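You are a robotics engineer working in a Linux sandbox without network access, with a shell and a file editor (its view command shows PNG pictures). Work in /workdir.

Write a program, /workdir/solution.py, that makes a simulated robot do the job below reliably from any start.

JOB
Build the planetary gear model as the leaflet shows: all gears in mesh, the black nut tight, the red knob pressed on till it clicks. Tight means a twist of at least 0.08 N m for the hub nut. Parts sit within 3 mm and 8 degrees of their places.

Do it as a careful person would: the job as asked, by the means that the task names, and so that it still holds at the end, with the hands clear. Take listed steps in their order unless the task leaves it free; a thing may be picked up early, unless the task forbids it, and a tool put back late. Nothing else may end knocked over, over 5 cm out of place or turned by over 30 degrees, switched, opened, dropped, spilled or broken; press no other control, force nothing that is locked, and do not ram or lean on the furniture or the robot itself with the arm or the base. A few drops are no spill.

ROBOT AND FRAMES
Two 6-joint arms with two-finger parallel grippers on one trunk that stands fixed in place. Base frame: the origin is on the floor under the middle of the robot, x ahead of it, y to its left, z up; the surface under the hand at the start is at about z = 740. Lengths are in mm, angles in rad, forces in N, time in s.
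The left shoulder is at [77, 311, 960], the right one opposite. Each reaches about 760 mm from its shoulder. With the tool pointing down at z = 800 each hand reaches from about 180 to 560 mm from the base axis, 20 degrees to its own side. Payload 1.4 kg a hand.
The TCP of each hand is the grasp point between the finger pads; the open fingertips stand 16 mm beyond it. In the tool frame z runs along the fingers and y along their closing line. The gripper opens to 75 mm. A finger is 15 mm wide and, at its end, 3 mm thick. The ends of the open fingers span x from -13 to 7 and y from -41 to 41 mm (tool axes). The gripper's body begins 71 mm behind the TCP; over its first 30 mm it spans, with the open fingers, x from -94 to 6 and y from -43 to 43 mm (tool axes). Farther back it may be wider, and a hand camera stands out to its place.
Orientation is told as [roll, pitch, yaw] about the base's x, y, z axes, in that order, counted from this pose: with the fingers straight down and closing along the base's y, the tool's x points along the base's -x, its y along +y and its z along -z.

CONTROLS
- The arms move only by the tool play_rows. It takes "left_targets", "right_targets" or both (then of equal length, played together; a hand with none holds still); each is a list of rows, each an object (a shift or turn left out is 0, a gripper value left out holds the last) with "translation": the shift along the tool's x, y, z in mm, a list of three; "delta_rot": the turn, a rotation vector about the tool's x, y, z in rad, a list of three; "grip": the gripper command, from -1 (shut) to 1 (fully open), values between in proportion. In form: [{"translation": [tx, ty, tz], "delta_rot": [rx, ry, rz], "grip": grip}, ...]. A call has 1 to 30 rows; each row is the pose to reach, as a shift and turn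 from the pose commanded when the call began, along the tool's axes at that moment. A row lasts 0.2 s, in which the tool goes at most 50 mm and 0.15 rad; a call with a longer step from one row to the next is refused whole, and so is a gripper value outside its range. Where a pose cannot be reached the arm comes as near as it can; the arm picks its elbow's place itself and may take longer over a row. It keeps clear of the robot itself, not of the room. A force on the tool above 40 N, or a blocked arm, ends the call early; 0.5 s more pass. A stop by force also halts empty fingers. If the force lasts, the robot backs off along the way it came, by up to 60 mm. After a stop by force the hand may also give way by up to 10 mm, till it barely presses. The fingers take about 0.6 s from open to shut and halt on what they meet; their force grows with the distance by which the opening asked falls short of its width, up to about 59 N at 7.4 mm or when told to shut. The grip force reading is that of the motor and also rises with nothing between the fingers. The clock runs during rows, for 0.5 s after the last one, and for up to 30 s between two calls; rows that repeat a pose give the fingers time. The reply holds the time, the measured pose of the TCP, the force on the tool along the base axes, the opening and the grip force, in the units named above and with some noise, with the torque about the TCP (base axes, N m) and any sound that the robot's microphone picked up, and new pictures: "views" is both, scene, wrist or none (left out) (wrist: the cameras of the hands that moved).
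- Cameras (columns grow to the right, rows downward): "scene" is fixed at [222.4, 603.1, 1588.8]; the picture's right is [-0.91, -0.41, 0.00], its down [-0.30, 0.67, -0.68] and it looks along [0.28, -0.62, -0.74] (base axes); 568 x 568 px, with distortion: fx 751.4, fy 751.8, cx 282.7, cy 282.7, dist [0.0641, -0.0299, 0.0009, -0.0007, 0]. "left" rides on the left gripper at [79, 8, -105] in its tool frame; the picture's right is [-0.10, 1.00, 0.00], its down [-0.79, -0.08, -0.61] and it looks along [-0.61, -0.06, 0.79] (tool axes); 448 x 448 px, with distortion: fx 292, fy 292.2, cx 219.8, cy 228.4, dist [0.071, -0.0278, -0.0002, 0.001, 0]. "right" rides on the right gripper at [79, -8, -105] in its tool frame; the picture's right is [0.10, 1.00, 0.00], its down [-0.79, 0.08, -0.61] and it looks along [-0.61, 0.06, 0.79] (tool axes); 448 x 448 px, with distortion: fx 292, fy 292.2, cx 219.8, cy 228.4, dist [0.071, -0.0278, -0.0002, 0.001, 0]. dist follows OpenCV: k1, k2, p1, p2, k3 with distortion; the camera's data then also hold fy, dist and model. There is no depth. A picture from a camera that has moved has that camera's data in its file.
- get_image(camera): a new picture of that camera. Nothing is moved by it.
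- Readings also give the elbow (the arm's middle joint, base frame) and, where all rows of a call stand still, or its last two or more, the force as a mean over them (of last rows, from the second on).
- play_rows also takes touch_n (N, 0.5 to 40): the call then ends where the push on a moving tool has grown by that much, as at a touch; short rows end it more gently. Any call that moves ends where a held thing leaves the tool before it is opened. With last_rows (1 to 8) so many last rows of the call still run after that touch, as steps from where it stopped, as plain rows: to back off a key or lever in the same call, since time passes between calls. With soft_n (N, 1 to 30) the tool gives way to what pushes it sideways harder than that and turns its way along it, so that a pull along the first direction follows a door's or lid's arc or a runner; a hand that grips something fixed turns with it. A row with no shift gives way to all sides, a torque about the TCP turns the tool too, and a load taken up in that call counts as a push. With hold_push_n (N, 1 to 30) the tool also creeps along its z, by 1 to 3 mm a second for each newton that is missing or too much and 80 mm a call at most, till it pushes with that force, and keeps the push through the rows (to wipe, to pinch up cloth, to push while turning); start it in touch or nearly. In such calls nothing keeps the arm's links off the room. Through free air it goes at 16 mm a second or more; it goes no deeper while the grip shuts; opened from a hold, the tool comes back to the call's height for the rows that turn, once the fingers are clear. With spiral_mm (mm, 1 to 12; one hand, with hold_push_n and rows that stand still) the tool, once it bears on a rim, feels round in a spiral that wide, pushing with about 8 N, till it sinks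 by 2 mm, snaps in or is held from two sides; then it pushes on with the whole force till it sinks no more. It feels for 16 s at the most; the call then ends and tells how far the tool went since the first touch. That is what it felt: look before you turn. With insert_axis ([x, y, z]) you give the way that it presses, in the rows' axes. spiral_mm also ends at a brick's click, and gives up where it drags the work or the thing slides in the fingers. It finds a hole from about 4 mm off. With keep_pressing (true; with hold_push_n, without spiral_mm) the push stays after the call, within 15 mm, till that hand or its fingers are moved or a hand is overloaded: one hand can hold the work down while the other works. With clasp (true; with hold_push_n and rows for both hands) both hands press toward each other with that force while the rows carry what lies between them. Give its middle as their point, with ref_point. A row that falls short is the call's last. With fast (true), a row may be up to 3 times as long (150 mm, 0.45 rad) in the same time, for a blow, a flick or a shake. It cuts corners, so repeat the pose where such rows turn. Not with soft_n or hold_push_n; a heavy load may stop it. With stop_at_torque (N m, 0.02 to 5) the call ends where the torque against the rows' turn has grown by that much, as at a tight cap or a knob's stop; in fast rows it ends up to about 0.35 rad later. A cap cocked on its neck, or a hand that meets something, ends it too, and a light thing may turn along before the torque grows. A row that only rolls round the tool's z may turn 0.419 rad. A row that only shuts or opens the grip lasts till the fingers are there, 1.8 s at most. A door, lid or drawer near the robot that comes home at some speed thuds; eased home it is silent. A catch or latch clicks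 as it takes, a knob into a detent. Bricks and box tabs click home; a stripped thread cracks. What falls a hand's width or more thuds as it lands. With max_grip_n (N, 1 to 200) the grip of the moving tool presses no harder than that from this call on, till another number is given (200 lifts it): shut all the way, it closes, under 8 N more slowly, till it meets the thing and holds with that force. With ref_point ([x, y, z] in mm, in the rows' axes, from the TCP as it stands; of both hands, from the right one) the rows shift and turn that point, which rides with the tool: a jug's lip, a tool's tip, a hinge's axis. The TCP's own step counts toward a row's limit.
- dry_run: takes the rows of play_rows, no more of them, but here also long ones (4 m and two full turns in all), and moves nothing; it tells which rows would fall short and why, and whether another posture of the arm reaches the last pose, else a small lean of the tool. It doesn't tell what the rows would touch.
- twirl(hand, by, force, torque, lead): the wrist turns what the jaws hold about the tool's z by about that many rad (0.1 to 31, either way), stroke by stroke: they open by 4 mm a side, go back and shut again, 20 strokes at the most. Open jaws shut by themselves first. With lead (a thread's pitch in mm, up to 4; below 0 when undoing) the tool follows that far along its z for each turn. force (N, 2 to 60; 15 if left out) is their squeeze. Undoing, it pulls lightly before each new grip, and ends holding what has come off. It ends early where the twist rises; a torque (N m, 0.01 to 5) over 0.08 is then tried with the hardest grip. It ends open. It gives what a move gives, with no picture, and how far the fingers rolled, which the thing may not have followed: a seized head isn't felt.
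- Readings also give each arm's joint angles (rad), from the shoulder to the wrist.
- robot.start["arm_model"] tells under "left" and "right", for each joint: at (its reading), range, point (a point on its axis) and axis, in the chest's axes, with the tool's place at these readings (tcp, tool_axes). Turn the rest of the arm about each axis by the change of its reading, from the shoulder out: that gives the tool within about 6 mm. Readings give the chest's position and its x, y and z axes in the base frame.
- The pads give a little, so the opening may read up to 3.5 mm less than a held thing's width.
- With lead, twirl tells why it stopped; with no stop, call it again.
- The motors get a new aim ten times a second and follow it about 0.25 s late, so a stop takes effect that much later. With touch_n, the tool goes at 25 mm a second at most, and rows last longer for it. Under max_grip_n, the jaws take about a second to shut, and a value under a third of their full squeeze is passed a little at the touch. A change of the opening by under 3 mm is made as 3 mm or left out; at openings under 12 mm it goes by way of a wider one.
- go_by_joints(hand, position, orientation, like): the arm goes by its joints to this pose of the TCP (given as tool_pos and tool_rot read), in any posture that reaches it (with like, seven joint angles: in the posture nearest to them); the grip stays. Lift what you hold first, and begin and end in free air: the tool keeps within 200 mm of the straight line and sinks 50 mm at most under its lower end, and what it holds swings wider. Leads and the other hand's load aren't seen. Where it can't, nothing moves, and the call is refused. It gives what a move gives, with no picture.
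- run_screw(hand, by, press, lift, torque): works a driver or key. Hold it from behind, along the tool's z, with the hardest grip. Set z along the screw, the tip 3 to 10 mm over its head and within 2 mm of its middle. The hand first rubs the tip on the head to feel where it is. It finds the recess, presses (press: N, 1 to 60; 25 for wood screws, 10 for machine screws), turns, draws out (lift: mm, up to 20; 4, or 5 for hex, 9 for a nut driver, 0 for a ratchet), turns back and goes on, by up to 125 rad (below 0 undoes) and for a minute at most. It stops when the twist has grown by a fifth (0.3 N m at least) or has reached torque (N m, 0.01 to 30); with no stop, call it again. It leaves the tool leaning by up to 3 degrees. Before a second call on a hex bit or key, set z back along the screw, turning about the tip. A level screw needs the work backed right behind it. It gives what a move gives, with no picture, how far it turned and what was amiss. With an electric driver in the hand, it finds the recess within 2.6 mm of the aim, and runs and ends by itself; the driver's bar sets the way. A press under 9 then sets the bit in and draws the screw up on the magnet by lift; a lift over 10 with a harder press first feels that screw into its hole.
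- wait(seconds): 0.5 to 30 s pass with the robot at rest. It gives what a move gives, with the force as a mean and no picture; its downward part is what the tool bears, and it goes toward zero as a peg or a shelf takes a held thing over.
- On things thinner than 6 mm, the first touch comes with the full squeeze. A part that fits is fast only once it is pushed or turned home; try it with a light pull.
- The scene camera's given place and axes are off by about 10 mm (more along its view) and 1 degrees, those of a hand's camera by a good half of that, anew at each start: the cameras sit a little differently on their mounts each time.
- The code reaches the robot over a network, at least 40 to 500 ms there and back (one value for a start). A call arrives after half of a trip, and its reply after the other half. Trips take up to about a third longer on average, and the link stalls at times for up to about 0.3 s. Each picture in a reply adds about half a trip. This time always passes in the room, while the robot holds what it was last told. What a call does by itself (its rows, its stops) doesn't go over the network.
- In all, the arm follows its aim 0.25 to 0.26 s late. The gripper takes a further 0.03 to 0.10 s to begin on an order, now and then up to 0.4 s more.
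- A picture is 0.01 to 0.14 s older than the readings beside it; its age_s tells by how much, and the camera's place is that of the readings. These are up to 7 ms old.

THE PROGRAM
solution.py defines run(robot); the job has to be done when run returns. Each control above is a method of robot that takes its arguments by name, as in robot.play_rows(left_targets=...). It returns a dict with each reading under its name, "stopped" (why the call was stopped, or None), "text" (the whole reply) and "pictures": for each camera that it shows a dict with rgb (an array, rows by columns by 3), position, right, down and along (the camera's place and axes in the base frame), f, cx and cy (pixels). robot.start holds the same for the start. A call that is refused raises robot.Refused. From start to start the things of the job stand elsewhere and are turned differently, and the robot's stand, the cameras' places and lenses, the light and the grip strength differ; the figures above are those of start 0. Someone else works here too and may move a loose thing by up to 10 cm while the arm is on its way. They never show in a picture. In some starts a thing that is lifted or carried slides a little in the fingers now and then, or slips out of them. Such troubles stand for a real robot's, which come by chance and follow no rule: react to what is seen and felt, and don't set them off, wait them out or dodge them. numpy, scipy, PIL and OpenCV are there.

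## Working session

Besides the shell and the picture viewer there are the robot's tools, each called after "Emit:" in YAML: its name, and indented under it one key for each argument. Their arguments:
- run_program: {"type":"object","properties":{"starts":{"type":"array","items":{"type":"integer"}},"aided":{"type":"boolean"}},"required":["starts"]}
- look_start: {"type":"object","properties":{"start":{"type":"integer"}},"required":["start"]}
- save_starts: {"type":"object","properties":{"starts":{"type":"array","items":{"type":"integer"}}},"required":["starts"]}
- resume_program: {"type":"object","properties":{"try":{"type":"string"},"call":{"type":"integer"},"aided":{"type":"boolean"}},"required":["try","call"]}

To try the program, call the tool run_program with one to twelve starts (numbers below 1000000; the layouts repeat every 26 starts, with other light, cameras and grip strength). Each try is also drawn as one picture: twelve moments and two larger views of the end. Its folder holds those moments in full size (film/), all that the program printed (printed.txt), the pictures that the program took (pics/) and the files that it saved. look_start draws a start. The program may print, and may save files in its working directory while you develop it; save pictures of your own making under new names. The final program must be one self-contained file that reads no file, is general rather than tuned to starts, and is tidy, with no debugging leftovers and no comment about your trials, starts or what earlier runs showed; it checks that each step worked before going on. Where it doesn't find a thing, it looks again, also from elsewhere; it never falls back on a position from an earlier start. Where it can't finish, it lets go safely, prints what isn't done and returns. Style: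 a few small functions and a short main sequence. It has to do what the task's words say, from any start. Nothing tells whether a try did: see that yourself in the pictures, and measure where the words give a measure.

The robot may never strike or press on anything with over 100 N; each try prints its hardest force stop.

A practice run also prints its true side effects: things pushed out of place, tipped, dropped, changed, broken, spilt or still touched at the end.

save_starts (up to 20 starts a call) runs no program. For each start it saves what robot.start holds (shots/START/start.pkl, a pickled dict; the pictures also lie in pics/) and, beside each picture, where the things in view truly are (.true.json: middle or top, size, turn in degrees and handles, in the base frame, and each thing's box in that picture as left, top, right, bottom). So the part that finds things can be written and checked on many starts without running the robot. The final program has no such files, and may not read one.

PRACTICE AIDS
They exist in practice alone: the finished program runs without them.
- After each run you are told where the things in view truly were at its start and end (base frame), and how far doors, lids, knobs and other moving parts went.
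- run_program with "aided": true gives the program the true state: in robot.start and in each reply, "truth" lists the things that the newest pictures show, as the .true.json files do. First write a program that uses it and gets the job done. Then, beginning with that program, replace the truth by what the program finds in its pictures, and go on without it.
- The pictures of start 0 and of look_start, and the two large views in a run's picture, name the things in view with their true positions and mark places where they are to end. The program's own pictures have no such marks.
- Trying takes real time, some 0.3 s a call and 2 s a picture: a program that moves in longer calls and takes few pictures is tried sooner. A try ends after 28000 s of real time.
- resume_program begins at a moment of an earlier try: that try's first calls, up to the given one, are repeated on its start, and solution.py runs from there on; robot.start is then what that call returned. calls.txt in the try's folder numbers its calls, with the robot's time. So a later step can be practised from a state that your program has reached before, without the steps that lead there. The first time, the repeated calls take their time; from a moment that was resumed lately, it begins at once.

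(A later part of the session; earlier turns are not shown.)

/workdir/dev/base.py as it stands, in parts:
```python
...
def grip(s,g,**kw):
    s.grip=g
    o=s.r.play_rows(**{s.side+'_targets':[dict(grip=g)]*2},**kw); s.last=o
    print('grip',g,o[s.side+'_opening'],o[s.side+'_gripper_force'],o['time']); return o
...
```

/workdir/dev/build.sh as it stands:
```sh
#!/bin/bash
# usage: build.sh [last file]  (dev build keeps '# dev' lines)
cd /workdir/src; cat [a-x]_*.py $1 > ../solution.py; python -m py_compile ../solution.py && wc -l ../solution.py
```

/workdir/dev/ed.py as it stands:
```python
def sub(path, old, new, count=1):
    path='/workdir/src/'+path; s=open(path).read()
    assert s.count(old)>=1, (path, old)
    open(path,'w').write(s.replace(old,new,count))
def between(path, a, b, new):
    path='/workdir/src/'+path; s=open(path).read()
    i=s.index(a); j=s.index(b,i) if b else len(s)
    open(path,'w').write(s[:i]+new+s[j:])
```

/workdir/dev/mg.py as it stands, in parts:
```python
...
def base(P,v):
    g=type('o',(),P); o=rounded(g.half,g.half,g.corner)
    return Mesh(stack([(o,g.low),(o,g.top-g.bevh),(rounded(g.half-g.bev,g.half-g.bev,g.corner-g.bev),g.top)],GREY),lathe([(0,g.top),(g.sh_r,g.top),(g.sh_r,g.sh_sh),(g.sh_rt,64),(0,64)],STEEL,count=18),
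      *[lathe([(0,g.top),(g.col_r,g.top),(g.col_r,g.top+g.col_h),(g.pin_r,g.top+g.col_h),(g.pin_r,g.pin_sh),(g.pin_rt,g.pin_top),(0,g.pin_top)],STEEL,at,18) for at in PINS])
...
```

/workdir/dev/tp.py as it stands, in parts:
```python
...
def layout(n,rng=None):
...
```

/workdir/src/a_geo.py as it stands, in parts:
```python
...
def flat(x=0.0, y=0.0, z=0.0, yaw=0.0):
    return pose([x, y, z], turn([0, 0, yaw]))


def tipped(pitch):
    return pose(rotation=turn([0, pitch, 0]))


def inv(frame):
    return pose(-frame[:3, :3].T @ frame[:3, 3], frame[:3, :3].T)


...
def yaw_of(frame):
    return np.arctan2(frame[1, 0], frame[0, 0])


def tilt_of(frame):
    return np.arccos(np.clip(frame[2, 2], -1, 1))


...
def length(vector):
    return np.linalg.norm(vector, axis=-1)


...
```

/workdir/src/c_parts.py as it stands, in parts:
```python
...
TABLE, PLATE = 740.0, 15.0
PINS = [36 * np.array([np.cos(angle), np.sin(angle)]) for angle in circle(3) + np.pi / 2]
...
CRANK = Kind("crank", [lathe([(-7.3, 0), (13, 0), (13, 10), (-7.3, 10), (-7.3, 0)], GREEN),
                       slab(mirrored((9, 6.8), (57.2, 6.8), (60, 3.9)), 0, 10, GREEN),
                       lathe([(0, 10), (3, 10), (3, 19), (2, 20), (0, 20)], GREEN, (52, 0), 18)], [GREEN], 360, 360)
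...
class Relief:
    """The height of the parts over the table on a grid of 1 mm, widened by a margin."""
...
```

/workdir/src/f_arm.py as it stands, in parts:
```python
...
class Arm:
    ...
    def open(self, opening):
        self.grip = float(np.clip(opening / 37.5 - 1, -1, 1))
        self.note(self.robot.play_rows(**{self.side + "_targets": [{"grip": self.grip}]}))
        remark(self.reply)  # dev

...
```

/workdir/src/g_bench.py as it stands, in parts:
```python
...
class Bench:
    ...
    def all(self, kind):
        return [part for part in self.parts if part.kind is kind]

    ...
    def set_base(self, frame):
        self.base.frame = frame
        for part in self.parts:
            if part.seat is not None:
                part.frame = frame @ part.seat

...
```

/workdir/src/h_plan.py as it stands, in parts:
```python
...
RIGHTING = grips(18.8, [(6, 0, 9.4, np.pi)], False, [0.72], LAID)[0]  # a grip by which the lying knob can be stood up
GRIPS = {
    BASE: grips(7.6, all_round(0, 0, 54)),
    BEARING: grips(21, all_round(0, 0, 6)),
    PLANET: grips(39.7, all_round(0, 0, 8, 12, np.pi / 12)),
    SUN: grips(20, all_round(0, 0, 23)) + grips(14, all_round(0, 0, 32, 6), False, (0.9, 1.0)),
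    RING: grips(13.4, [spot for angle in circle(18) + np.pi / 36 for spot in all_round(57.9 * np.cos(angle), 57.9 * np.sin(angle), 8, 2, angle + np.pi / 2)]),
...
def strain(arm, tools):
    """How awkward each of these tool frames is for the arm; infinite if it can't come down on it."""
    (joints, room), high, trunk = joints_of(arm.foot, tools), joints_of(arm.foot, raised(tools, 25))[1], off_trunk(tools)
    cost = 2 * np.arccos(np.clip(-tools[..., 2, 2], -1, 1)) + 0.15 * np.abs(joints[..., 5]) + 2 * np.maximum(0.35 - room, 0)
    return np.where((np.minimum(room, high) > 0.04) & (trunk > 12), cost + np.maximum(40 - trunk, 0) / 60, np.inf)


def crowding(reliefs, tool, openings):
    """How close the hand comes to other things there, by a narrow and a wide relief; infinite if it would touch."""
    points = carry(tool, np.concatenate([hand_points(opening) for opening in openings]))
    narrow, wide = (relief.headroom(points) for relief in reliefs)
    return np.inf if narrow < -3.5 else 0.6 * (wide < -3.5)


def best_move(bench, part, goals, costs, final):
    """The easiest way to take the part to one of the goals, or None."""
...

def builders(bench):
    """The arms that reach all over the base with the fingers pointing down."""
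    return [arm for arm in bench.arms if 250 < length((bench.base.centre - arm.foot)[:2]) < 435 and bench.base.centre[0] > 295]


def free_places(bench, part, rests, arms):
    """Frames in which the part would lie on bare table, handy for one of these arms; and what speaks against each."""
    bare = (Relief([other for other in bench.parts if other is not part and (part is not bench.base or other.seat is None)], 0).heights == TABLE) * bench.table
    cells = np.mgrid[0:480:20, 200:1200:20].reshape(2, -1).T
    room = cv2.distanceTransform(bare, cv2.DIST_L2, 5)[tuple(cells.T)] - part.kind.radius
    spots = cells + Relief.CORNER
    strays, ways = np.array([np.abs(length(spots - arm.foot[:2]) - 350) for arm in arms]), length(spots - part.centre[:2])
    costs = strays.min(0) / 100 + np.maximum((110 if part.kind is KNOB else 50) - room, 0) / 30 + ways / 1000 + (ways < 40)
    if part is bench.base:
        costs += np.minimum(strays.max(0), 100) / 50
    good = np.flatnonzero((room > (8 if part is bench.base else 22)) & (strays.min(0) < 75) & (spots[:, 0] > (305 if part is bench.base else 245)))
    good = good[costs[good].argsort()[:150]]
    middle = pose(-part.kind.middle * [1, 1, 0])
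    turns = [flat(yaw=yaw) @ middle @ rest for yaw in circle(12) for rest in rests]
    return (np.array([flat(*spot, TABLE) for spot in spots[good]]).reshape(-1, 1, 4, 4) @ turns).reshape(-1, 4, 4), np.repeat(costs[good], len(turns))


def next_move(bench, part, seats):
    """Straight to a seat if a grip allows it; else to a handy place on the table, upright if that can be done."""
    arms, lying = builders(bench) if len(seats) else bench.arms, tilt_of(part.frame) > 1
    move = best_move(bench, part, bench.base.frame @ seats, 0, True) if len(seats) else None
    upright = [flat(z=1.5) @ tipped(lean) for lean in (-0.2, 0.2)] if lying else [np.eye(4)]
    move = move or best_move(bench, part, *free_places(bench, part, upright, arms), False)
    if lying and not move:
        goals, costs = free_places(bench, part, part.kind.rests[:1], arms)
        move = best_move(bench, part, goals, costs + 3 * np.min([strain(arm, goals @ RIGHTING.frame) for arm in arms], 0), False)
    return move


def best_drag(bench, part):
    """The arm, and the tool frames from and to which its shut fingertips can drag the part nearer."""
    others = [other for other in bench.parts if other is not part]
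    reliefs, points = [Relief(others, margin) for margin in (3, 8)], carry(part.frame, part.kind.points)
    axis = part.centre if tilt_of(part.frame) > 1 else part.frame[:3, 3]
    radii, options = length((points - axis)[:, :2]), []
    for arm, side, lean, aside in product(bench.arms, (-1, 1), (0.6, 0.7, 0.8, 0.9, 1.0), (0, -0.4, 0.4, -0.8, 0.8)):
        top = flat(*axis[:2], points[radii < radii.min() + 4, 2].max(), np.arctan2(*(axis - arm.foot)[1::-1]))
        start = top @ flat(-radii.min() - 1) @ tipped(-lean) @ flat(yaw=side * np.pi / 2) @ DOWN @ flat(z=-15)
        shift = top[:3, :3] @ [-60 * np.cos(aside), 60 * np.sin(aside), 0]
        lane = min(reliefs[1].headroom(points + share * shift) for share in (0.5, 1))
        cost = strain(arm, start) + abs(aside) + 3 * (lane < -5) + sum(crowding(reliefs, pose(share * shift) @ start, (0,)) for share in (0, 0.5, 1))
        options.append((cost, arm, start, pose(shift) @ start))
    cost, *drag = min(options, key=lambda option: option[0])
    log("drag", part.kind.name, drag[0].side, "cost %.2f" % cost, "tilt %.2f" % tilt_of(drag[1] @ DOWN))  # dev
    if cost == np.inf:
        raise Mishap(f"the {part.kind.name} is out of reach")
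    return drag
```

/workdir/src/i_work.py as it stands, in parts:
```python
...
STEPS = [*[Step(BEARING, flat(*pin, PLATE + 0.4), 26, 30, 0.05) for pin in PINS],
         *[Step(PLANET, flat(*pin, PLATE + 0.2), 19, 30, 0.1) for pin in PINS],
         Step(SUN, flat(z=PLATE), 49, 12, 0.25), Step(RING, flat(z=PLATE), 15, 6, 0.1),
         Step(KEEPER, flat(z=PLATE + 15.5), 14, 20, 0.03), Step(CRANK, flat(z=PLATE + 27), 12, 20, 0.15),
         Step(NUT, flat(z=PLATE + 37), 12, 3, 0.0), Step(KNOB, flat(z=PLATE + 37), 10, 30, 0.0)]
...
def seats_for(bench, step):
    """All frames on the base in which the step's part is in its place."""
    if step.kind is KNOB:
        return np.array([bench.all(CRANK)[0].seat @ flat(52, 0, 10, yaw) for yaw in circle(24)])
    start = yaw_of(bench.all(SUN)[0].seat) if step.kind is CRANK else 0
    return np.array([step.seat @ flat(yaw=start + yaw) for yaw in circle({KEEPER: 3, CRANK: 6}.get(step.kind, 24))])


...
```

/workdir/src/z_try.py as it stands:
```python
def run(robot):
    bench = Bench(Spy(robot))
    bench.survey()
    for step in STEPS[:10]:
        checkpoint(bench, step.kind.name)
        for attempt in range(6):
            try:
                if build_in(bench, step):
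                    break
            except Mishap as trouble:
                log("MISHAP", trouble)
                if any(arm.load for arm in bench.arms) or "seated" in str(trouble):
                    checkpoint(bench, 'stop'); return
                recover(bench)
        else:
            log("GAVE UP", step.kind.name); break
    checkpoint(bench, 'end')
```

```bash
cd /workdir && python - <<'EOF'
import sys; sys.path.insert(0,'dev')
from ed import *
between('h_plan.py','def builders','def free_places','''def clear_of_trunk(frames):
    """Whether a base in each of these frames leaves the hand room at all its pins."""
    return (frames[..., 0, :2] @ np.transpose(PINS)).min(-1) + frames[..., 0, 3] > 291


def builders(bench):
    """The arms that reach all over the base with the fingers pointing down."""
    return [arm for arm in bench.arms if 250 < length((bench.base.centre - arm.foot)[:2]) < 435 and clear_of_trunk(bench.base.frame)]


''')
sub('h_plan.py','''    return (np.array([flat(*spot, TABLE) for spot in spots[good]]).reshape(-1, 1, 4, 4) @ turns).reshape(-1, 4, 4), np.repeat(costs[good], len(turns))
''','''    frames = (np.array([flat(*spot, TABLE) for spot in spots[good]]).reshape(-1, 1, 4, 4) @ turns).reshape(-1, 4, 4)
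    keep = clear_of_trunk(flat(-8) @ frames) | (part is not bench.base)
    return frames[keep], np.repeat(costs[good], len(turns))[keep]
''')
sub('h_plan.py','(305 if part is bench.base else 245)','245')
EOF
cat > /tmp/dbg.py <<'EOF'
import sys; sys.argv=['x']
src=open('dev/tp.py').read().split('for n in ([int')[0]
exec(src)
b=layout(8)
m=next_move(b,b.base,[]); b.set_base(m.goal); print(m.goal[:3,3], np.degrees(yaw_of(m.goal)))
for st in STEPS[:10]:
    p=min([p for p in b.all(st.kind) if p.seat is None],key=lambda p:length(p.centre-b.base.centre))
    for k in range(4):
        m=next_move(b,p,seats_for(b,st))
        if not m:
            a,f,g=best_drag(b,p); p.frame=g@inv(f)@p.frame; continue
        p.frame=m.goal if m.final else flat(*m.goal[:2,3],TABLE,yaw_of(m.goal))
        if m.final: p.seat=inv(b.base.frame)@m.goal; break
        print(st.kind.name,m.final,p.frame[:3,3],np.degrees(yaw_of(p.frame)))
rel=[Relief([o for o in b.parts if o is not p],mm) for mm in (3,8)]
arm=b.arms[1]
for g in GRIPS[CRANK]:
    if g.fits:
        print(strain(arm,p.frame@g.frame), crowding(rel,p.frame@g.frame,(26,42)), strain(arm,b.base.frame@seats_for(b,st)@g.frame).round(1), [crowding(rel,t,(26,36)) for t in b.base.frame@seats_for(b,st)@g.frame])
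EOF
python /tmp/dbg.py
```

```text
[330. 220. 740.] 29.999999999999996
planet False [290.  40. 740.] 119.99999999999999
ring False [270.   0. 740.] 119.99999999999999
crank False [246.5  20.  740. ] 0.0
crank False [286.5  20.  740. ] 0.0
crank False [246.5  20.  740. ] 0.0
crank False [286.5  20.  740. ] 0.0
inf 0.0 [0.4 inf inf 0.2 0.  0.1] [0.6, 0.6, 0.6, 0.6, 0.6, 0.6]
inf 0.0 [1.2 inf inf 0.7 0.6 0.7] [0.6, 0.6, 0.6, 0.6, 0.6, 0.6]
inf 0.0 [0.2 0.  0.1 0.4 inf inf] [0.6, 0.6, 0.6, 0.6, 0.6, 0.6]
inf 0.0 [0.7 0.6 0.7 1.2 inf inf] [0.6, 0.6, 0.6, 0.6, 0.6, 0.6]
```

```bash
cd /workdir && python - <<'EOF'
import sys; sys.path.insert(0,'dev')
from ed import *
between('h_plan.py','def next_move','def best_drag','''def next_move(bench, part, seats):
    """Straight to a seat if a grip allows it; else to a place on the table from which one will, upright if that can be done."""
    arms, lying = builders(bench) if len(seats) else bench.arms, tilt_of(part.frame) > 1
    move = best_move(bench, part, bench.base.frame @ seats, 0, True) if len(seats) else None
    upright = [flat(z=1.5) @ tipped(lean) for lean in (-0.2, 0.2)] if lying else [np.eye(4)]
    choices = [(upright, [grip for grip in GRIPS[part.kind] if grip.fits]), (part.kind.rests[:1], [RIGHTING])]
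    for rests, later in choices[:1 + lying]:
        if not move:
            goals, costs = free_places(bench, part, rests, arms)
            costs += 3 * np.min([strain(arm, goals @ grip.frame) for arm in arms for grip in later], 0)
            move = best_move(bench, part, goals, costs, False)
    return move


''')
sub('h_plan.py',' & (spots[:, 0] > 245))',' & (spots[:, 0] > 240))')
EOF
dev/build.sh z_try.py && time python dev/tp.py 2>&1 | cut -c1-220 | awk 'NR%2==1 || /LOOP|FAIL/'
```

```text
1358 ../solution.py
0 [521. -78.] base->[330.  40.] r/l be:L0 be:L0 be:L0 pl:L0 pl:L0 pl:R8L0 su:L5L0 ri:R0 ke:L3 cr:R0R0 nu:R0 kn:R0R7R0 4s
1 [ 354. -185.] r be:R0 be:R3 be:L0R0 pl:R0 pl:R6R0 pl:L0R0 su:L0R0 ri:R0 ke:L5R0 cr:R8R0 nu:R5R0 kn:L7R0 4s
2 [ 355. -198.] r be:L0R0 be:L0R0 be:L0R0 pl:R0 pl:L0R0 pl:R8R0 su:R0 ri:R0 ke:L5R0 cr:R0 nu:R5R0 kn:R6R0 4s
3 [327.  45.] l be:L0 be:L0 be:L0 pl:R6L0 pl:L0 pl:L5L0 su:L5L0 ri:R0 ke:L0 cr:L0L0 nu:R0 kn:R5L0 2s
4 [562.  -8.] base->[390. 400.] l be:L0 be:L0 be:L0 pl:L0 pl:L0 pl:L0 su:L0 ri:R0L0 ke:L3 cr:L3 nu:R0L0 kn:R5L0 3s
5 [ 388. -272.] r be:R3 be:L0R0 be:L0R0 pl:R0 pl:R0 pl:L0R0 su:R0 ri:R7R0 ke:L5R0 cr:R3 nu:R0 kn:R7R0 3s
6 [635.  28.] base->[390. 360.] l be:L0 be:L0 be:L0 pl:L0 pl:L7L0 pl:L0 su:L0 ri:R0L0 ke:L5L0 cr:R0L0 nu:L0 kn:R8L0 3s
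7 [629.  42.] base->[ 410. -380.] r be:L0R0 be:L0R0 be:L0R0 pl:R0 pl:L3R0 pl:L5R0 su:L0R0 ri:R0 ke:L0R0 cr:R0 nu:R0 kn:R7R0 4s
8 [ 529. -158.] base->[330. 220.] l be:L0 be:L0 be:L0 pl:L0 pl:L0 pl:drag7R6L0 su:L0 ri:R0L0 ke:L3 cr:R0L0 nu:R0L0 kn:R8L0 3s
9 [607. -52.] base->[430. 380.] l be:L0 be:L0 be:L0 pl:L0 pl:L0 pl:R0L0 su:L0 ri:R0L0 ke:L5L0 cr:R3L0 nu:R0L0 kn:R7L0 3s
10 [386. -43.] r be:L0 be:L0 be:L0 pl:R0 pl:L3 pl:drag8L7R0 su:L0 ri:R0 ke:L3 cr:R0 nu:R0 kn:R5R0 2s
11 [ 591. -135.] base->[350. 240.] l be:L0 be:L0 be:L0 pl:L0 pl:L0 pl:L0 su:drag8L7L0 ri:R0L0 ke:L5L0 cr:R0L0 nu:R0L0 kn:R6L0 4s
12 [587.  63.] base->[370. 400.] l be:L0 be:L0 be:L0 pl:L0 pl:L0 pl:L3 su:L0 ri:R0L0 ke:L0 cr:R0L0 nu:R0L0 kn:R8L0 3s
13 [527. -44.] base->[330. 100.] l be:L0 be:L0 be:L0 pl:L0 pl:L0 pl:L6L0 su:L6L0 ri:R0 ke:L0 cr:R8L0 nu:R0 kn:L2L7L0 3s
14 [ 602. -103.] base->[330. 400.] l be:L0 be:L0 be:L0 pl:L0 pl:L0 pl:R0L0 su:L0 ri:R0L0 ke:L3 cr:R5L0 nu:L0 kn:R7L0 3s
15 [330.  13.] r/l be:L0 be:L0 be:L0 pl:L0 pl:L0 pl:drag9L7L0 su:L5L0 ri:R5R0 ke:L0 cr:R0 nu:R5R0 kn:R6R0 3s
16 [ 551. -186.] base->[330.  40.] r/l be:L0 be:L0 be:L0 pl:R0 pl:L6L0 pl:R7L0 su:L0 ri:R0 ke:L3 cr:R0 nu:R0 kn:R6R0 2s
17 [ 356. -206.] r be:R3 be:L0R0 be:L0R0 pl:L0R0 pl:R8R0 pl:drag9L7R0 su:L5R0 ri:R0 ke:L0R0 cr:R5R0 nu:R0 kn:R5R0 4s
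18 [455. -80.] base->[ 410. -380.] r be:L0R0 be:L0R0 be:L0R0 pl:R3 pl:L0R0 pl:L8R0 su:L7R0 ri:R7R0 ke:L5R0 cr:R0R0 nu:R0 kn:L0R6R0 5s
19 [ 539. -188.] base->[330.   0.] r/l be:L0 be:L0 be:L0 pl:L0 pl:L5L0 (planet missing) su:L8L0 ri:R0 ke:L6L0 cr:R0 nu:R0 kn:R7R0 3s
20 [428. -72.] r be:L0 be:L0R0 be:L0 pl:R5R0 pl:R8R0 pl:drag8L7R0 su:L3 ri:R0 ke:L5R0 cr:R0 nu:R0 kn:R7R0 3s
21 [ 317. -180.] base->[ 330. -220.] r be:R0 be:R0 be:L0R0 pl:R0 pl:R7R0 pl:L0R0 su:R0 ri:R0 ke:L5R0 cr:R3 nu:R0 kn:R4R7R0 3s
22 [401.  51.] l be:L0 be:L0 be:L0 pl:L6L0 pl:L8L0 pl:L6L0 su:L0 ri:R6L0 ke:L3 cr:L0L0 nu:R0 kn:R8L0 3s
23 [525.  -2.] base->[ 410. -380.] r be:L0R0 be:L0R0 be:L0R0 pl:drag8R7R0 pl:R0 pl:L5R0 su:L0R0 ri:R0 ke:L3R0 cr:R0 nu:R0 kn:L8R0 4s
24 [569. -79.] base->[ 350. -420.] r be:L0R0 be:L0R0 be:L0R0 pl:R0 pl:R0 pl:L0R0 su:L5R0 ri:R0 ke:L5R0 cr:R0 nu:R0 kn:R6R0 4s
25 [ 581. -114.] base->[ 370. -400.] r be:R0 be:R3 be:L0R0 pl:R6R0 pl:R0 pl:L6R0 su:R0 ri:R5R0 ke:L3R0 cr:R3 nu:R0 kn:R0R6R0 4s
real	2m49.473s
user	2m45.457s
sys	0m0.707s
```

Emit:
run_program:
  starts: [3,4,15]
  aided: true

```text
start 3: the program ran to its end; ended at 465 s after 220 calls; force stops 0; side effects: pg bearing0 is still touched; picture: runs/016_start3/film.png
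truly, at the start (base frame, mm): gear base middle [327.0, 45.0, 772.0], turned 162.0 degrees; ball bearing middle [466.0, 299.0, 752.0], turned -85.0 degrees; planet gear middle [563.0, 365.0, 748.0], turned -8.0 degrees; ball bearing middle [460.0, 260.0, 755.0], turned -90.0 degrees; planet gear middle [632.0, 412.0, 748.0], turned 4.0 degrees; ball bearing middle [460.0, 208.0, 755.0], turned -90.0 degrees; planet gear middle [621.0, -34.0, 748.0], turned 80.0 degrees; sun gear middle [623.0, 125.0, 758.0], turned -141.0 degrees; ring gear middle [613.0, -176.0, 747.0], turned 17.0 degrees; three-armed keeper middle [551.0, 241.0, 744.0], turned 87.0 degrees; crank arm middle [534.0, 27.0, 750.0], turned 146.0 degrees; hub nut middle [400.0, -107.0, 747.0], turned 124.0 degrees; crank knob middle [370.0, -220.0, 749.0], turned -80.0 degrees
truly, at the end (base frame, mm): gear base middle [322.0, 42.0, 773.0], turned 164.0 degrees; ball bearing middle [297.0, 67.0, 781.0], turned -62.0 degrees; planet gear middle [563.0, 365.0, 748.0], turned -8.0 degrees; ball bearing middle [357.0, 51.0, 759.0], turned -105.0 degrees; planet gear middle [632.0, 412.0, 748.0], turned 4.0 degrees; planet gear middle [621.0, -34.0, 748.0], turned 80.0 degrees; sun gear middle [623.0, 125.0, 758.0], turned -141.0 degrees; ring gear middle [613.0, -176.0, 747.0], turned 17.0 degrees; three-armed keeper middle [551.0, 241.0, 744.0], turned 87.0 degrees; crank arm middle [534.0, 27.0, 750.0], turned 146.0 degrees; hub nut middle [400.0, -107.0, 747.0], turned 124.0 degrees
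     put on [-1.3  1.  25.4 -0.6  0.8 -0.2] TRUE-me [ 2.3  6.7 -2.6] foot [777.0, 785.0] tilt 2 yaw -64.0
 413 c199    hold 71 [-0.1  0.   0.1 -0.  -0.   0. ] 0.49
 413 c199    base 71 [-0.1 -0.   0.1 -0.1 -0.   0. ] 0.60
 413 c199     put on [-1.1  0.9 24.9  0.2 -0.1 -0.5] TRUE-me [ 2.3  6.9 -3.2] foot [776.0, 784.0] tilt 2 yaw -64.0
 420 c201    hold 72 [ 0.  0. -0. -0. -0. -0.] 0.45
 420 c201    base 72 [ 0.4 -0.1 -0.1  0.1 -0.  -0. ] 0.62
 420 c201     put on [-1.1  0.9 24.1  0.2  0.2 -0.5] TRUE-me [ 1.9  7.  -2.3] foot [776.0, 783.0] tilt 2 yaw -64.0
 425 c203     land [0.1 0.1 4.2] [-0.1 -0.   0.1] [ -1.1  10.7   2.7 -11.5   1.2  -0.6] [  3.5 -19.5 -12.   18.6   2.7   2.2]
 425 c204    hold 73 [-0.1  0.   0.1 -0.1 -0.2  0.1] 0.43
 425 c204    base 73 [-0.5 -0.6  5.5 -1.1  0.8  0.5] 0.57
 428 c206    hold 74 [ 0.2  0.  -0.1 -0.1  0.1  0.1] 0.45
 428 c206    base 74 [-0.6  0.2 -5.3  1.  -0.8  0.1] 0.62
 428 c206     put on [-1.2  0.9 24.7 -0.6  0.8 -0.1] TRUE-me [ 2.3  7.5 -3.1] foot [776.0, 784.0] tilt 2 yaw -63.0
 435 c208    hold 75 [-0.1 -0.   0.1 -0.   0.   0.1] 0.45
 435 c208    base 75 [-0.4 -0.1 -0.3  0.   0.   0. ] 0.59
 435 c208     put on [-1.1  0.9 24.2 -0.  -0.2 -0.5] TRUE-me [ 2.7  7.7 -2.3] foot [776.0, 784.0] tilt 2 yaw -64.0
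 441 c210    hold 76 [ 0.   0.  -0.1 -0.   0.   0.1] 0.44
 441 c210    base 76 [0.2 0.1 0.1 0.2 0.1 0. ] 0.61
 441 c210     put on [-1.1  0.9 23.6  0.1  0.2 -0.7] TRUE-me [ 2.5  7.7 -2.9] foot [775.0, 783.0] tilt 1 yaw -64.0
 446 c212     land [-0.4  0.3  4. ] [-0.1  0.  -0.2] [ -0.3  10.6   1.3 -11.    1.9   4.2] [  3.6 -20.  -12.5  20.    2.    0.5]
 446 c213    hold 77 [-0.2 -0.   0.2 -0.1 -0.3  0.2] 0.49
 446 c213    base 77 [-0.1 -0.8  6.3 -1.2  0.8  0.6] 0.58
 450 c215    hold 78 [ 0.2  0.  -0.2 -0.   0.2  0.1] 0.45
 450 c215    base 78 [-0.7  0.1 -6.2  1.1 -0.8  0.2] 0.61
 450 c215     put on [-1.1  0.9 24.3 -0.7  1.  -0.1] TRUE-me [ 1.6  7.5 -2.6] foot [776.0, 784.0] tilt 2 yaw -62.0
 456 c217    hold 79 [ 0.  -0.  -0.  -0.   0.   0.1] 0.45
 456 c217    base 79 [-0.5  0.1 -0.1  0.1  0.   0. ] 0.61
 456 c217     put on [-0.9  0.9 24.   0.1 -0.1 -0.5] TRUE-me [ 3.   7.4 -3.1] foot [776.0, 783.0] tilt 2 yaw -62.0
 463 c219    hold 80 [ 0.   0.  -0.  -0.   0.1 -0. ] 0.47
 463 c219    base 80 [ 0.1 -0.2  0.3  0.1  0.  -0. ] 0.63
 463 c219     put on [-1.   0.9 23.5  0.3  0.3 -0.5] TRUE-me [ 2.9  7.7 -3. ] foot [775.0, 783.0] tilt 1 yaw -62.0
 465 c220  MISHAP the bearing doesn't go on
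 465 c220  checkpoint stop

start 4: the program ran to its end; ended at 256 s after 119 calls; force stops 0; side effects: pg bearing0 is still touched; picture: runs/016_start4/film.png
truly, at the start (base frame, mm): gear base middle [562.0, -8.0, 772.0], turned 146.0 degrees; ball bearing middle [460.0, 262.0, 755.0], turned -90.0 degrees; planet gear middle [357.0, 170.0, 748.0], turned -108.0 degrees; ball bearing middle [460.0, 210.0, 755.0], turned -90.0 degrees; planet gear middle [331.0, 267.0, 748.0], turned -103.0 degrees; ball bearing middle [460.0, 158.0, 755.0], turned -90.0 degrees; planet gear middle [407.0, 11.0, 748.0], turned -66.0 degrees; sun gear middle [507.0, 316.0, 758.0], turned -112.0 degrees; ring gear middle [448.0, -363.0, 747.0], turned -157.0 degrees; three-armed keeper middle [638.0, 257.0, 744.0], turned 90.0 degrees; crank arm middle [331.0, -108.0, 750.0], turned 126.0 degrees; hub nut middle [573.0, -232.0, 747.0], turned -178.0 degrees; crank knob middle [531.0, -187.0, 749.0], turned 102.0 degrees
truly, at the end (base frame, mm): gear base middle [389.0, 438.0, 772.0], turned -147.0 degrees; ball bearing middle [408.0, 407.0, 783.0], turned -88.0 degrees; planet gear middle [357.0, 170.0, 748.0], turned -108.0 degrees; ball bearing middle [460.0, 210.0, 755.0], turned -90.0 degrees; planet gear middle [331.0, 267.0, 748.0], turned -103.0 degrees; ball bearing middle [460.0, 158.0, 755.0], turned -90.0 degrees; planet gear middle [407.0, 11.0, 748.0], turned -66.0 degrees; sun gear middle [507.0, 316.0, 758.0], turned -112.0 degrees; ring gear middle [448.0, -363.0, 747.0], turned -157.0 degrees; three-armed keeper middle [638.0, 257.0, 744.0], turned 90.0 degrees; crank arm middle [331.0, -108.0, 750.0], turned 126.0 degrees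; hub nut middle [573.0, -232.0, 747.0], turned -178.0 degrees; crank knob middle [531.0, -187.0, 749.0], turned 102.0 degrees
.2  1.7 -1. ] foot [740.0, 804.0] tilt 0 yaw -147.0
 214 c101  plan bearing left final cost 1.49 tilt 0.01 rolls [0.1, -0.2]
 224 c104    notice sun ['0.71'] ['0.50']
 224 c104    noticed 37 sun [508.4 314.1 759.8] [-1.8  1.5  1.3] TRUE-me [-1.4  1.9 -1.8] foot [740.0, 777.0] tilt 0 yaw -112.0
 224 c104  rack [461.3 208.4 741. ] [ 1.1  0.6 90.2] 0.51
 224 c104    bearing [461.9 156.3 752.8] 1.0 0.50 TRUE-me [-1.9  1.7 -1.3] foot [752.0, 759.0] tilt 0 yaw -90.0
 224 c104    bearing [461.7 208.5 753. ] 1.0 0.48 TRUE-me [-1.7  1.6 -1.5] foot [752.0, 759.0] tilt 0 yaw -90.0
 224 c104    bearing [536.  292.  740.1] 1.0 0.44 TRUE-me [-76.  -30.   11.4] foot [752.0, 759.0] tilt 0 yaw -90.0
 224 c104    bearing [461.8 260.5 753.3] 1.0 0.43 TRUE-me [-1.8  1.5 -1.8] foot [752.0, 759.0] tilt 0 yaw -90.0
 224 c104    noticed 37 bearing [461.8 260.5 756.8] [-0.7 -0.1  3.3] TRUE-me [-1.8  1.5 -1.8] foot [752.0, 759.0] tilt 0 yaw -90.0
 224 c104  plan bearing left final cost 1.32 tilt 0.02 rolls [0.1, -0.2]
 228 c107    notice sun ['0.55'] ['0.50']
 228 c107    noticed 38 sun [509.2 314.5 758.3] [ 0.8  0.4 -1.5] TRUE-me [-2.2  1.5 -0.3] foot [740.0, 777.0] tilt 0 yaw -112.0
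 228 c107  rack [460.8 208.4 741.3] [ 1.7  0.6 90.3] 0.47
 228 c107    bearing [461.3 208.8 753.2] 1.0 0.55 TRUE-me [-1.4  1.2 -1.7] foot [752.0, 759.0] tilt 0 yaw -90.0
 228 c107    bearing [461.6 156.5 752.9] 1.0 0.52 TRUE-me [-1.7  1.5 -1.4] foot [752.0, 759.0] tilt 0 yaw -90.0
 228 c107    bearing [514.8 290.5 740.9] 2.0 0.42 TRUE-me [-54.9 -28.5  10.6] foot [752.0, 759.0] tilt 0 yaw -90.0
 228 c107    bearing [461.1 260.7 753.8] 2.0 0.38 TRUE-me [-1.2  1.3 -2.3] foot [752.0, 759.0] tilt 0 yaw -90.0
 228 c107    noticed 38 bearing [461.2 260.7 757.3] [-0.7  0.2  0.5] TRUE-me [-1.2  1.3 -2.3] foot [752.0, 759.0] tilt 0 yaw -90.0
 232 c108     land [-0.5  0.2  0.4] [ 0.3  0.1 -0.2] [ 1.9  0.2  1.1 -3.7 -5.2  1.9] [ 0.9  2.9 -3.9  2.6  2.  -0.7]
 236 c109     sink [1.3 1.2 0.4] [-0.  -0.2  0. ]
 237 c110     shut 20.2 21
 246 c115    hold 39 [-0.  -0.6 -0.3  0.1  0.2  0.2] 0.33
 246 c115    base 39 [ 0.9  0.1 -0.4 -0.3  0.2 -0.2] 0.57
 250 c116     land [0.6 0.7 1.6] [-0.  -0.1  0.3] [-2.2  1.6  4.7 -4.8  0.8 -3.9] [ 1.8  2.3 -5.8  4.5  1.7  0.9]
 250 c117    hold 40 [-0.1 -0.1  0.1  0.1  0.2 -0. ] 0.34
 250 c117    base 40 [-0.3  0.2  0.2  0.1  0.2 -0.2] 0.57
 255 c119    hold 41 [-0.1 -0.1  0.1  0.1 -0.2 -0.1] 0.28
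 255 c119  MISHAP the bearing has shifted in the fingers
 255 c119  checkpoint stop

start 15: the program ran to its end; ended at 234 s after 123 calls; force stops 0; side effects: pg bearing2 is still touched; picture: runs/016_start15/film.png
truly, at the start (base frame, mm): gear base middle [330.0, 13.0, 772.0], turned -133.0 degrees; ball bearing middle [460.0, 312.0, 755.0], turned -90.0 degrees; planet gear middle [349.0, 341.0, 748.0], turned -35.0 degrees; ball bearing middle [460.0, 260.0, 755.0], turned -90.0 degrees; planet gear middle [768.0, 349.0, 748.0], turned 148.0 degrees; ball bearing middle [460.0, 208.0, 755.0], turned -90.0 degrees; planet gear middle [303.0, 184.0, 748.0], turned -161.0 degrees; sun gear middle [625.0, 376.0, 758.0], turned -161.0 degrees; ring gear middle [646.0, -175.0, 747.0], turned -1.0 degrees; three-armed keeper middle [581.0, 221.0, 744.0], turned 99.0 degrees; crank arm middle [381.0, -135.0, 750.0], turned -169.0 degrees; hub nut middle [551.0, -49.0, 747.0], turned 133.0 degrees; crank knob middle [525.0, -224.0, 749.0], turned -174.0 degrees
truly, at the end (base frame, mm): gear base middle [329.0, 13.0, 773.0], turned -133.0 degrees; planet gear middle [349.0, 341.0, 748.0], turned -35.0 degrees; planet gear middle [768.0, 349.0, 748.0], turned 148.0 degrees; ball bearing middle [356.0, -11.0, 782.0], turned -118.0 degrees; planet gear middle [303.0, 184.0, 748.0], turned -161.0 degrees; sun gear middle [625.0, 376.0, 758.0], turned -161.0 degrees; ring gear middle [646.0, -175.0, 747.0], turned -1.0 degrees; three-armed keeper middle [581.0, 221.0, 744.0], turned 99.0 degrees; crank arm middle [381.0, -135.0, 750.0], turned -169.0 degrees; hub nut middle [551.0, -49.0, 747.0], turned 133.0 degrees; crank knob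 middle [525.0, -224.0, 749.0], turned -174.0 degrees
UE-me [ 4.7  1.  -2.3] foot [777.0, 784.0] tilt 1 yaw -119.0
 182 c102     land [ 1.2 -1.8  9.7] [-0.7 -0.5 -0.1] [ 0.1 22.1  2.  -8.7  2.2  0.9] [  1.1 -14.6  -9.9  16.3  -3.3   5.6]
 185 c103     land [ 1.8 -2.3  9.4] [-0.7 -0.7 -0.1] [ 0.7 20.5  3.7 -6.7  0.1  1.4] [  0.8 -18.6 -11.4  19.   -3.3   5. ]
 188 c104     land [ 1.4 -1.9  8.8] [-0.8 -0.5 -0.1] [-0.8 20.5  1.3 -5.7  4.3  2.8] [  1.2 -20.  -11.9  20.   -5.    3.9]
 188 c105    hold 39 [ 0.1 -0.  -0.1 -0.   0.2  0. ] 0.36
 188 c105    base 39 [-0.5  0.8  0.9 -0.5 -0.5 -0.1] 0.59
 192 c107    hold 40 [ 0.   0.  -0.  -0.  -0.   0.1] 0.36
 192 c107    base 40 [ 0.7 -0.8 -1.1  0.5  0.5 -0. ] 0.60
 192 c107     put on [-0.6  1.2 24.8 -0.1 -0.  -0.1] TRUE-me [ 4.6  0.8 -1.7] foot [777.0, 785.0] tilt 2 yaw -118.0
 198 c109    hold 41 [-0.   0.   0.  -0.  -0.   0.1] 0.35
 198 c109    base 41 [ 0.2 -0.   0.6  0.  -0.   0.1] 0.60
 198 c109     put on [-0.6  1.1 24.5 -0.1  0.1 -0.8] TRUE-me [ 4.3 -0.1 -2. ] foot [777.0, 785.0] tilt 2 yaw -119.0
 205 c111    hold 42 [ 0. -0. -0.  0. -0.  0.] 0.36
 205 c111    base 42 [-0.3  0.  -0.3 -0.   0.  -0.1] 0.61
 205 c111     put on [-0.6  1.  24.2  0.2  0.3 -0.4] TRUE-me [ 4.7 -0.1 -2.4] foot [777.0, 784.0] tilt 2 yaw -119.0
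 209 c113     land [ 1.3 -1.8 10.4] [-0.5 -0.6 -0. ] [  1.2  21.7   5.4 -12.8  -1.8  -0.5] [  0.7 -20.  -14.1  20.   -4.3   4.1]
 212 c114     land [ 1.5 -1.8 10.3] [-0.9 -0.4  0.4] [ -2.1  22.7   3.1 -10.    5.   -4.1] [  1.5 -20.  -15.3  20.   -6.3   5.7]
 215 c115     land [ 1.6 -1.9  9.1] [-0.9 -0.5  0.1] [-1.5 22.3 -0.6 -4.1  5.   0.2] [  2.1 -20.  -15.   20.   -8.3   5.6]
 215 c116    hold 43 [ 0.1 -0.  -0.1  0.   0.2  0.1] 0.39
 215 c116    base 43 [-0.2  0.9  0.8 -0.7 -0.6 -0. ] 0.61
 219 c118    hold 44 [-0.1 -0.   0.1 -0.  -0.2  0. ] 0.36
 219 c118    base 44 [ 0.3 -1.1 -0.9  0.6  0.7 -0. ] 0.60
 219 c118     put on [-0.6  1.  24.6 -0.4 -0.4  0.2] TRUE-me [ 4.7  0.3 -1.8] foot [777.0, 785.0] tilt 2 yaw -118.0
 225 c120    hold 45 [ 0.   0.  -0.   0.   0.   0.1] 0.37
 225 c120    base 45 [-0.1  0.2  0.1  0.   0.   0.1] 0.61
 225 c120     put on [-0.6  0.9 24.5 -0.2  0.5 -0.6] TRUE-me [ 4.7  0.2 -1.7] foot [777.0, 785.0] tilt 2 yaw -119.0
 231 c122    hold 46 [-0.  -0.   0.  -0.  -0.2  0. ] 0.35
 231 c122    base 46 [-0.   0.1 -0.   0.  -0.   0. ] 0.60
 231 c122     put on [-0.6  1.  24.1  0.1  0.1 -0.6] TRUE-me [ 4.8 -0.  -2.2] foot [776.0, 784.0] tilt 2 yaw -119.0
 233 c123  MISHAP the bearing doesn't go on
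 233 c123  checkpoint stop
```

```bash
cd /workdir && grep -v "sight \|spot \|    bearing \|rack \|notice " runs/016_start3/printed.txt | cut -c1-170 | sed -n 1,62p; grep -v "sight \|spot \|    bearing \|rack \|notice " runs/016_start15/printed.txt | cut -c1-170 | sed -n 1,24p
```

```text
 103 c62   fingers [-1.1  0.2 -2. ] 0.5452992032735261
 103 c62   fingers [-0.8 -0.2 -1.2] 0.5776242433962929
 103 c62   calibrated 0.67 [(array([-10.2,  -1.8,   7.5,  12.7, -23.7,  79.9]), array([-1.9, -2.8, -3.3, -0.1, -3.2,  2.8])), (array([-19.7,  -2.9,   2.3, -26.9,  -7.5,  
 120 c67   checkpoint bearing
 120 c67   plan bearing left final cost 1.32 tilt 0.02 rolls [0.2, 0.0]
 124 c70     noticed 28 keeper [565.7 226.  744.2] [-2.9 -0.9 -0.3] TRUE-me [-14.7  15.   -0.2] foot [740.0, 749.0] tilt 0 yaw 87.0
 124 c70     noticed 28 bearing [460.8 196.2 756.2] [-0.3  0.2  1. ] TRUE-me [-0.8 11.8 -1.2] foot [752.0, 759.0] tilt 0 yaw -90.0
 124 c70   plan bearing left final cost 1.30 tilt 0.03 rolls [-0.0, 0.0]
 127 c73     noticed 29 bearing [461.6 195.9 755.5] [ 0.8 -0.3 -0.7] TRUE-me [-1.6 12.1 -0.5] foot [752.0, 759.0] tilt 0 yaw -90.0
 130 c74      land [0.5 0.7 0.5] [-0.1  0.1 -0. ] [-2.4 -2.5  6.3 -5.8  1.5  2.4] [ 1.   1.  -2.5  2.3 -0.6 -1. ]
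 133 c75      sink [0.8 0.8 0.4] [-0.1 -0.1  0.1]
 134 c76      shut 20.7 21
 142 c81     hold 30 [ 0.7 -0.1 -0.6  0.   0.3  0.1] 0.53
 142 c81     base 30 [-0.2 -0.2  0.3 -0.1 -0.  -0.2] 0.63
 145 c82      land [ 0.8 -0.2  0.5] [-0.2  0.1  0.3] [-2.6 -0.2  2.6 -0.8  2.7 -2. ] [ 2.   1.1 -3.6  2.6 -1.7 -0.2]
 145 c83     hold 31 [ 0.2  0.  -0.3  0.   0.2 -0.1] 0.49
 145 c83     base 31 [-0.5 -0.1 -0.1  0.   0.1 -0. ] 0.60
 149 c85     hold 32 [ 0.2 -0.  -0.3  0.   0.  -0.2] 0.47
 149 c85     base 32 [-0.  -0.2 -0.4  0.1  0.1  0. ] 0.60
 149 c85      put on [-1.   0.7 25.7  0.1 -0.  -0.1] TRUE-me [ 3.2  8.1 -2.4] foot [778.0, 786.0] tilt 1 yaw -123.0
 155 c87     hold 33 [ 0.1  0.  -0.1  0.  -0.3 -0.4] 0.42
 155 c87     base 33 [ 0.1 -0.   0.4  0.  -0.1  0. ] 0.58
 155 c87      put on [-1.   0.8 24.6 -0.1  0.  -0.2] TRUE-me [ 3.1  8.  -2.7] foot [777.0, 785.0] tilt 1 yaw -123.0
 162 c89     hold 34 [-0.  -0.   0.  -0.1 -0.1 -0.5] 0.40
 162 c89     base 34 [ 0.1  0.1 -0.1 -0.1 -0.   0. ] 0.58
 162 c89      put on [-0.8  0.8 24.3  0.6 -0.  -0. ] TRUE-me [ 2.8  8.  -2.4] foot [777.0, 784.0] tilt 1 yaw -124.0
 167 c91      land [ 0.5 -0.9 10.5] [-0.3 -0.2  0.1] [  0.2  20.4   9.9 -23.5   0.2  -2.4] [ 1.9 -2.9 -7.5  6.6 -1.8  0.8]
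 170 c92      land [ 0.9 -1.4 10.5] [-0.4 -0.4  0. ] [  0.5  21.4   9.  -20.5   0.3  -0.7] [  1.7  -6.9 -11.1  10.6  -1.9   1. ]
 173 c93      land [ 0.8 -1.8  8.8] [-0.6 -0.4  0.4] [  0.2  19.7   4.9 -12.4   0.7  -7.4] [  1.6 -10.9 -13.1  14.6  -2.2   4. ]
 173 c94     hold 35 [-0.   0.  -0.  -0.1  0.1 -0.2] 0.42
 173 c94     base 35 [-0.9  0.6  0.6 -0.6  0.5 -0.1] 0.59
 177 c96     hold 36 [ 0.  -0.  -0.   0.  -0.1 -0.5] 0.40
 177 c96     base 36 [ 0.5 -0.9 -0.8  0.6 -0.4 -0. ] 0.57
 177 c96      put on [-0.7  0.8 24.7 -0.1  0.4  0.7] TRUE-me [ 3.1  8.2 -2.6] foot [777.0, 785.0] tilt 1 yaw -124.0
 183 c98     hold 37 [-0.   0.   0.  -0.  -0.2 -0. ] 0.43
 183 c98     base 37 [-0.   0.6  0.3  0.1  0.   0. ] 0.58
 183 c98      put on [-0.5  0.7 24.4  0.  -0.6 -0.7] TRUE-me [ 3.   7.7 -2.5] foot [777.0, 785.0] tilt 1 yaw -125.0
 189 c100    hold 38 [ 0.   0.  -0.  -0.  -0.1 -0. ] 0.40
 189 c100    base 38 [ 0.2 -0.4 -0.1 -0.1 -0.1 -0. ] 0.59
 189 c100     put on [-0.6  0.7 24.1  0.2  0.3 -0.5] TRUE-me [ 2.9  8.  -3.2] foot [777.0, 784.0] tilt 1 yaw -125.0
 194 c102     land [ 0.9 -2.   9.1] [-0.8 -0.3 -0.1] [ -0.3  21.5   3.4 -10.5   4.9   2.2] [  1.7 -14.9 -14.5  18.6  -4.2   3.1]
 197 c103     land [ 1.4 -2.1  9. ] [-0.7 -0.7  0.1] [ 1.  22.7  1.4 -6.8 -1.7 -3.1] [  1.3 -18.9 -15.   20.   -3.5   4.4]
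 200 c104     land [ 1.7 -2.3  8.2] [-0.9 -0.5 -0. ] [-1.  19.8  3.2 -5.9  4.1  1.9] [  1.7 -20.  -16.3  20.   -5.1   3.6]
 200 c105    hold 39 [-0.1  0.   0.  -0.   0.3  0. ] 0.42
 200 c105    base 39 [-1.8  0.8  1.4 -1.1  0.8 -0.4] 0.59
 204 c107    hold 40 [ 0.1 -0.  -0.1  0.  -0.3 -0.1] 0.42
 204 c107    base 40 [ 1.  -1.3 -1.4  1.1 -0.8 -0. ] 0.58
 204 c107     put on [-0.6  0.8 24.6 -0.9  0.8  0.2] TRUE-me [ 2.9  8.3 -2.7] foot [777.0, 785.0] tilt 1 yaw -125.0
 211 c109    hold 41 [-0.1 -0.   0.  -0.   0.2 -0.1] 0.47
 211 c109    base 41 [-0.   0.7  0.1  0.2  0.1  0. ] 0.60
 211 c109     put on [-0.5  0.8 24.3  0.2 -0.4 -0.3] TRUE-me [ 2.9  7.7 -2.3] foot [777.0, 784.0] tilt 1 yaw -126.0
 217 c111    hold 42 [ 0.  -0.  -0.   0.  -0.  -0.1] 0.43
 217 c111    base 42 [ 0.2 -0.4 -0.2 -0.1 -0.1 -0. ] 0.58
 217 c111     put on [-0.6  0.7 24.   0.2  0.5 -0.3] TRUE-me [ 2.9  8.2 -2.9] foot [777.0, 784.0] tilt 1 yaw -126.0
 222 c113     land [ 0.8 -2.6  8.1] [-0.8 -0.1  0. ] [ -0.1  15.8   8.8 -13.    6.6  -0.7] [  1.8 -20.  -19.9  20.   -7.7   3.9]
 225 c114     land [ 0.4 -2.8  7.2] [-0.7 -0.4 -0.2] [ 3.1 17.   3.3 -6.1  1.8  0.2] [  0.5 -20.  -20.   20.   -8.4   3.8]
 228 c115     land [ 1.3 -2.8  7.5] [-0.9 -0.2  0. ] [-0.8 15.9  6.8 -8.   6.8  0. ] [  0.8 -20.  -20.   20.  -11.2   3.8]
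 228 c116    hold 43 [-0.1  0.   0.1  0.   0.1  0.1] 0.45
 228 c116    base 43 [-1.7  0.8  2.2 -1.8  1.  -0.4] 0.60
 232 c118    hold 44 [ 0.1 -0.  -0.   0.1 -0.1 -0.1] 0.43
 232 c118    base 44 [ 1.  -1.2 -2.1  1.7 -1.  -0.1] 0.59
 232 c118     put on [-0.6  0.7 24.5 -1.5  1.3  0.2] TRUE-me [ 3.7  8.4 -2.6] foot [777.0, 785.0] tilt 2 yaw -126.0
  94 c62   fingers [-1.3 -0.7 -1.9] 0.47537827303062735
  94 c62   fingers [-1.6  0.6 -0.9] 0.5628703989726147
  94 c62   calibrated 0.88 [(array([ 14.7,   2.6,  -0.9, -23.4,  -6.1, 100.4]), array([-2.2, -1.7,  3.8, 10.3,  0.6,  1.4])), (array([  1. ,   0.3,   8.2,  -4.9,  -3.5, -
 111 c67   checkpoint bearing
 111 c67   plan bearing left final cost 1.33 tilt 0.02 rolls [0.2, 0.1]
 114 c70     noticed 28 bearing [455.7 208.6 753.3] [-0.6  0.   1. ] TRUE-me [ 4.3 -0.6  1.7] foot [752.0, 759.0] tilt 0 yaw -90.0
 114 c70   plan bearing left final cost 1.30 tilt 0.02 rolls [-0.0, 0.1]
 117 c73     noticed 29 bearing [457.  207.9 752.5] [ 1.3 -0.7 -0.8] TRUE-me [3.  0.1 2.5] foot [752.0, 759.0] tilt 0 yaw -90.0
 120 c74      land [ 1.4  0.2 -0.1] [-0.2 -0.1  0.4] [-3.  -3.2  6.  -0.8  3.1 -4.4] [ 1.2  1.3 -2.4  0.3 -1.2  1.7]
 123 c75      sink [ 0.4 -0.7  0.8] [ 0.2 -0.1 -0.1]
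 124 c76      shut 20.9 21
 132 c81     hold 30 [ 1.3 -0.4 -0.8 -0.1  0.3 -0. ] 0.42
 132 c81     base 30 [-0.4 -0.7 -1.3  0.  -0.1 -0.4] 0.60
 135 c82      land [0.6 0.  0.6] [-0.2  0.2  0. ] [-2.8 -0.4  3.1 -2.3  4.9  2. ] [ 2.3  1.4 -3.6  1.2 -3.2  1. ]
 135 c83     hold 31 [ 0.5  0.1 -0.7  0.   0.5 -0.2] 0.43
 135 c83     base 31 [-0.8  0.3 -0.1  0.1  0.1  0. ] 0.60
 138 c85     hold 32 [ 0.3 -0.  -0.4 -0.   0.2 -0.1] 0.37
 138 c85     base 32 [ 0.2 -0.8 -0.3 -0.1 -0.1 -0. ] 0.61
 138 c85      put on [-0.4  1.3 26.1  0.2  0.3  0.1] TRUE-me [ 4.7  0.7 -0.4] foot [779.0, 786.0] tilt 1 yaw -118.0
 145 c87     hold 33 [ 0.1  0.  -0.1  0.   0.3 -0.2] 0.36
 145 c87     base 33 [-0.1  0.8  1.   0.1  0.   0.1] 0.60
 145 c87      put on [-0.6  1.1 24.2  0.2  0.1 -0.5] TRUE-me [ 5.1  0.2 -1.4] foot [777.0, 784.0] tilt 2 yaw -119.0
 151 c89     hold 34 [ 0.1 -0.  -0.1  0.   0.   0.1] 0.36
 151 c89     base 34 [ 0.4 -0.6 -0.3 -0.1 -0.   0. ] 0.60
```

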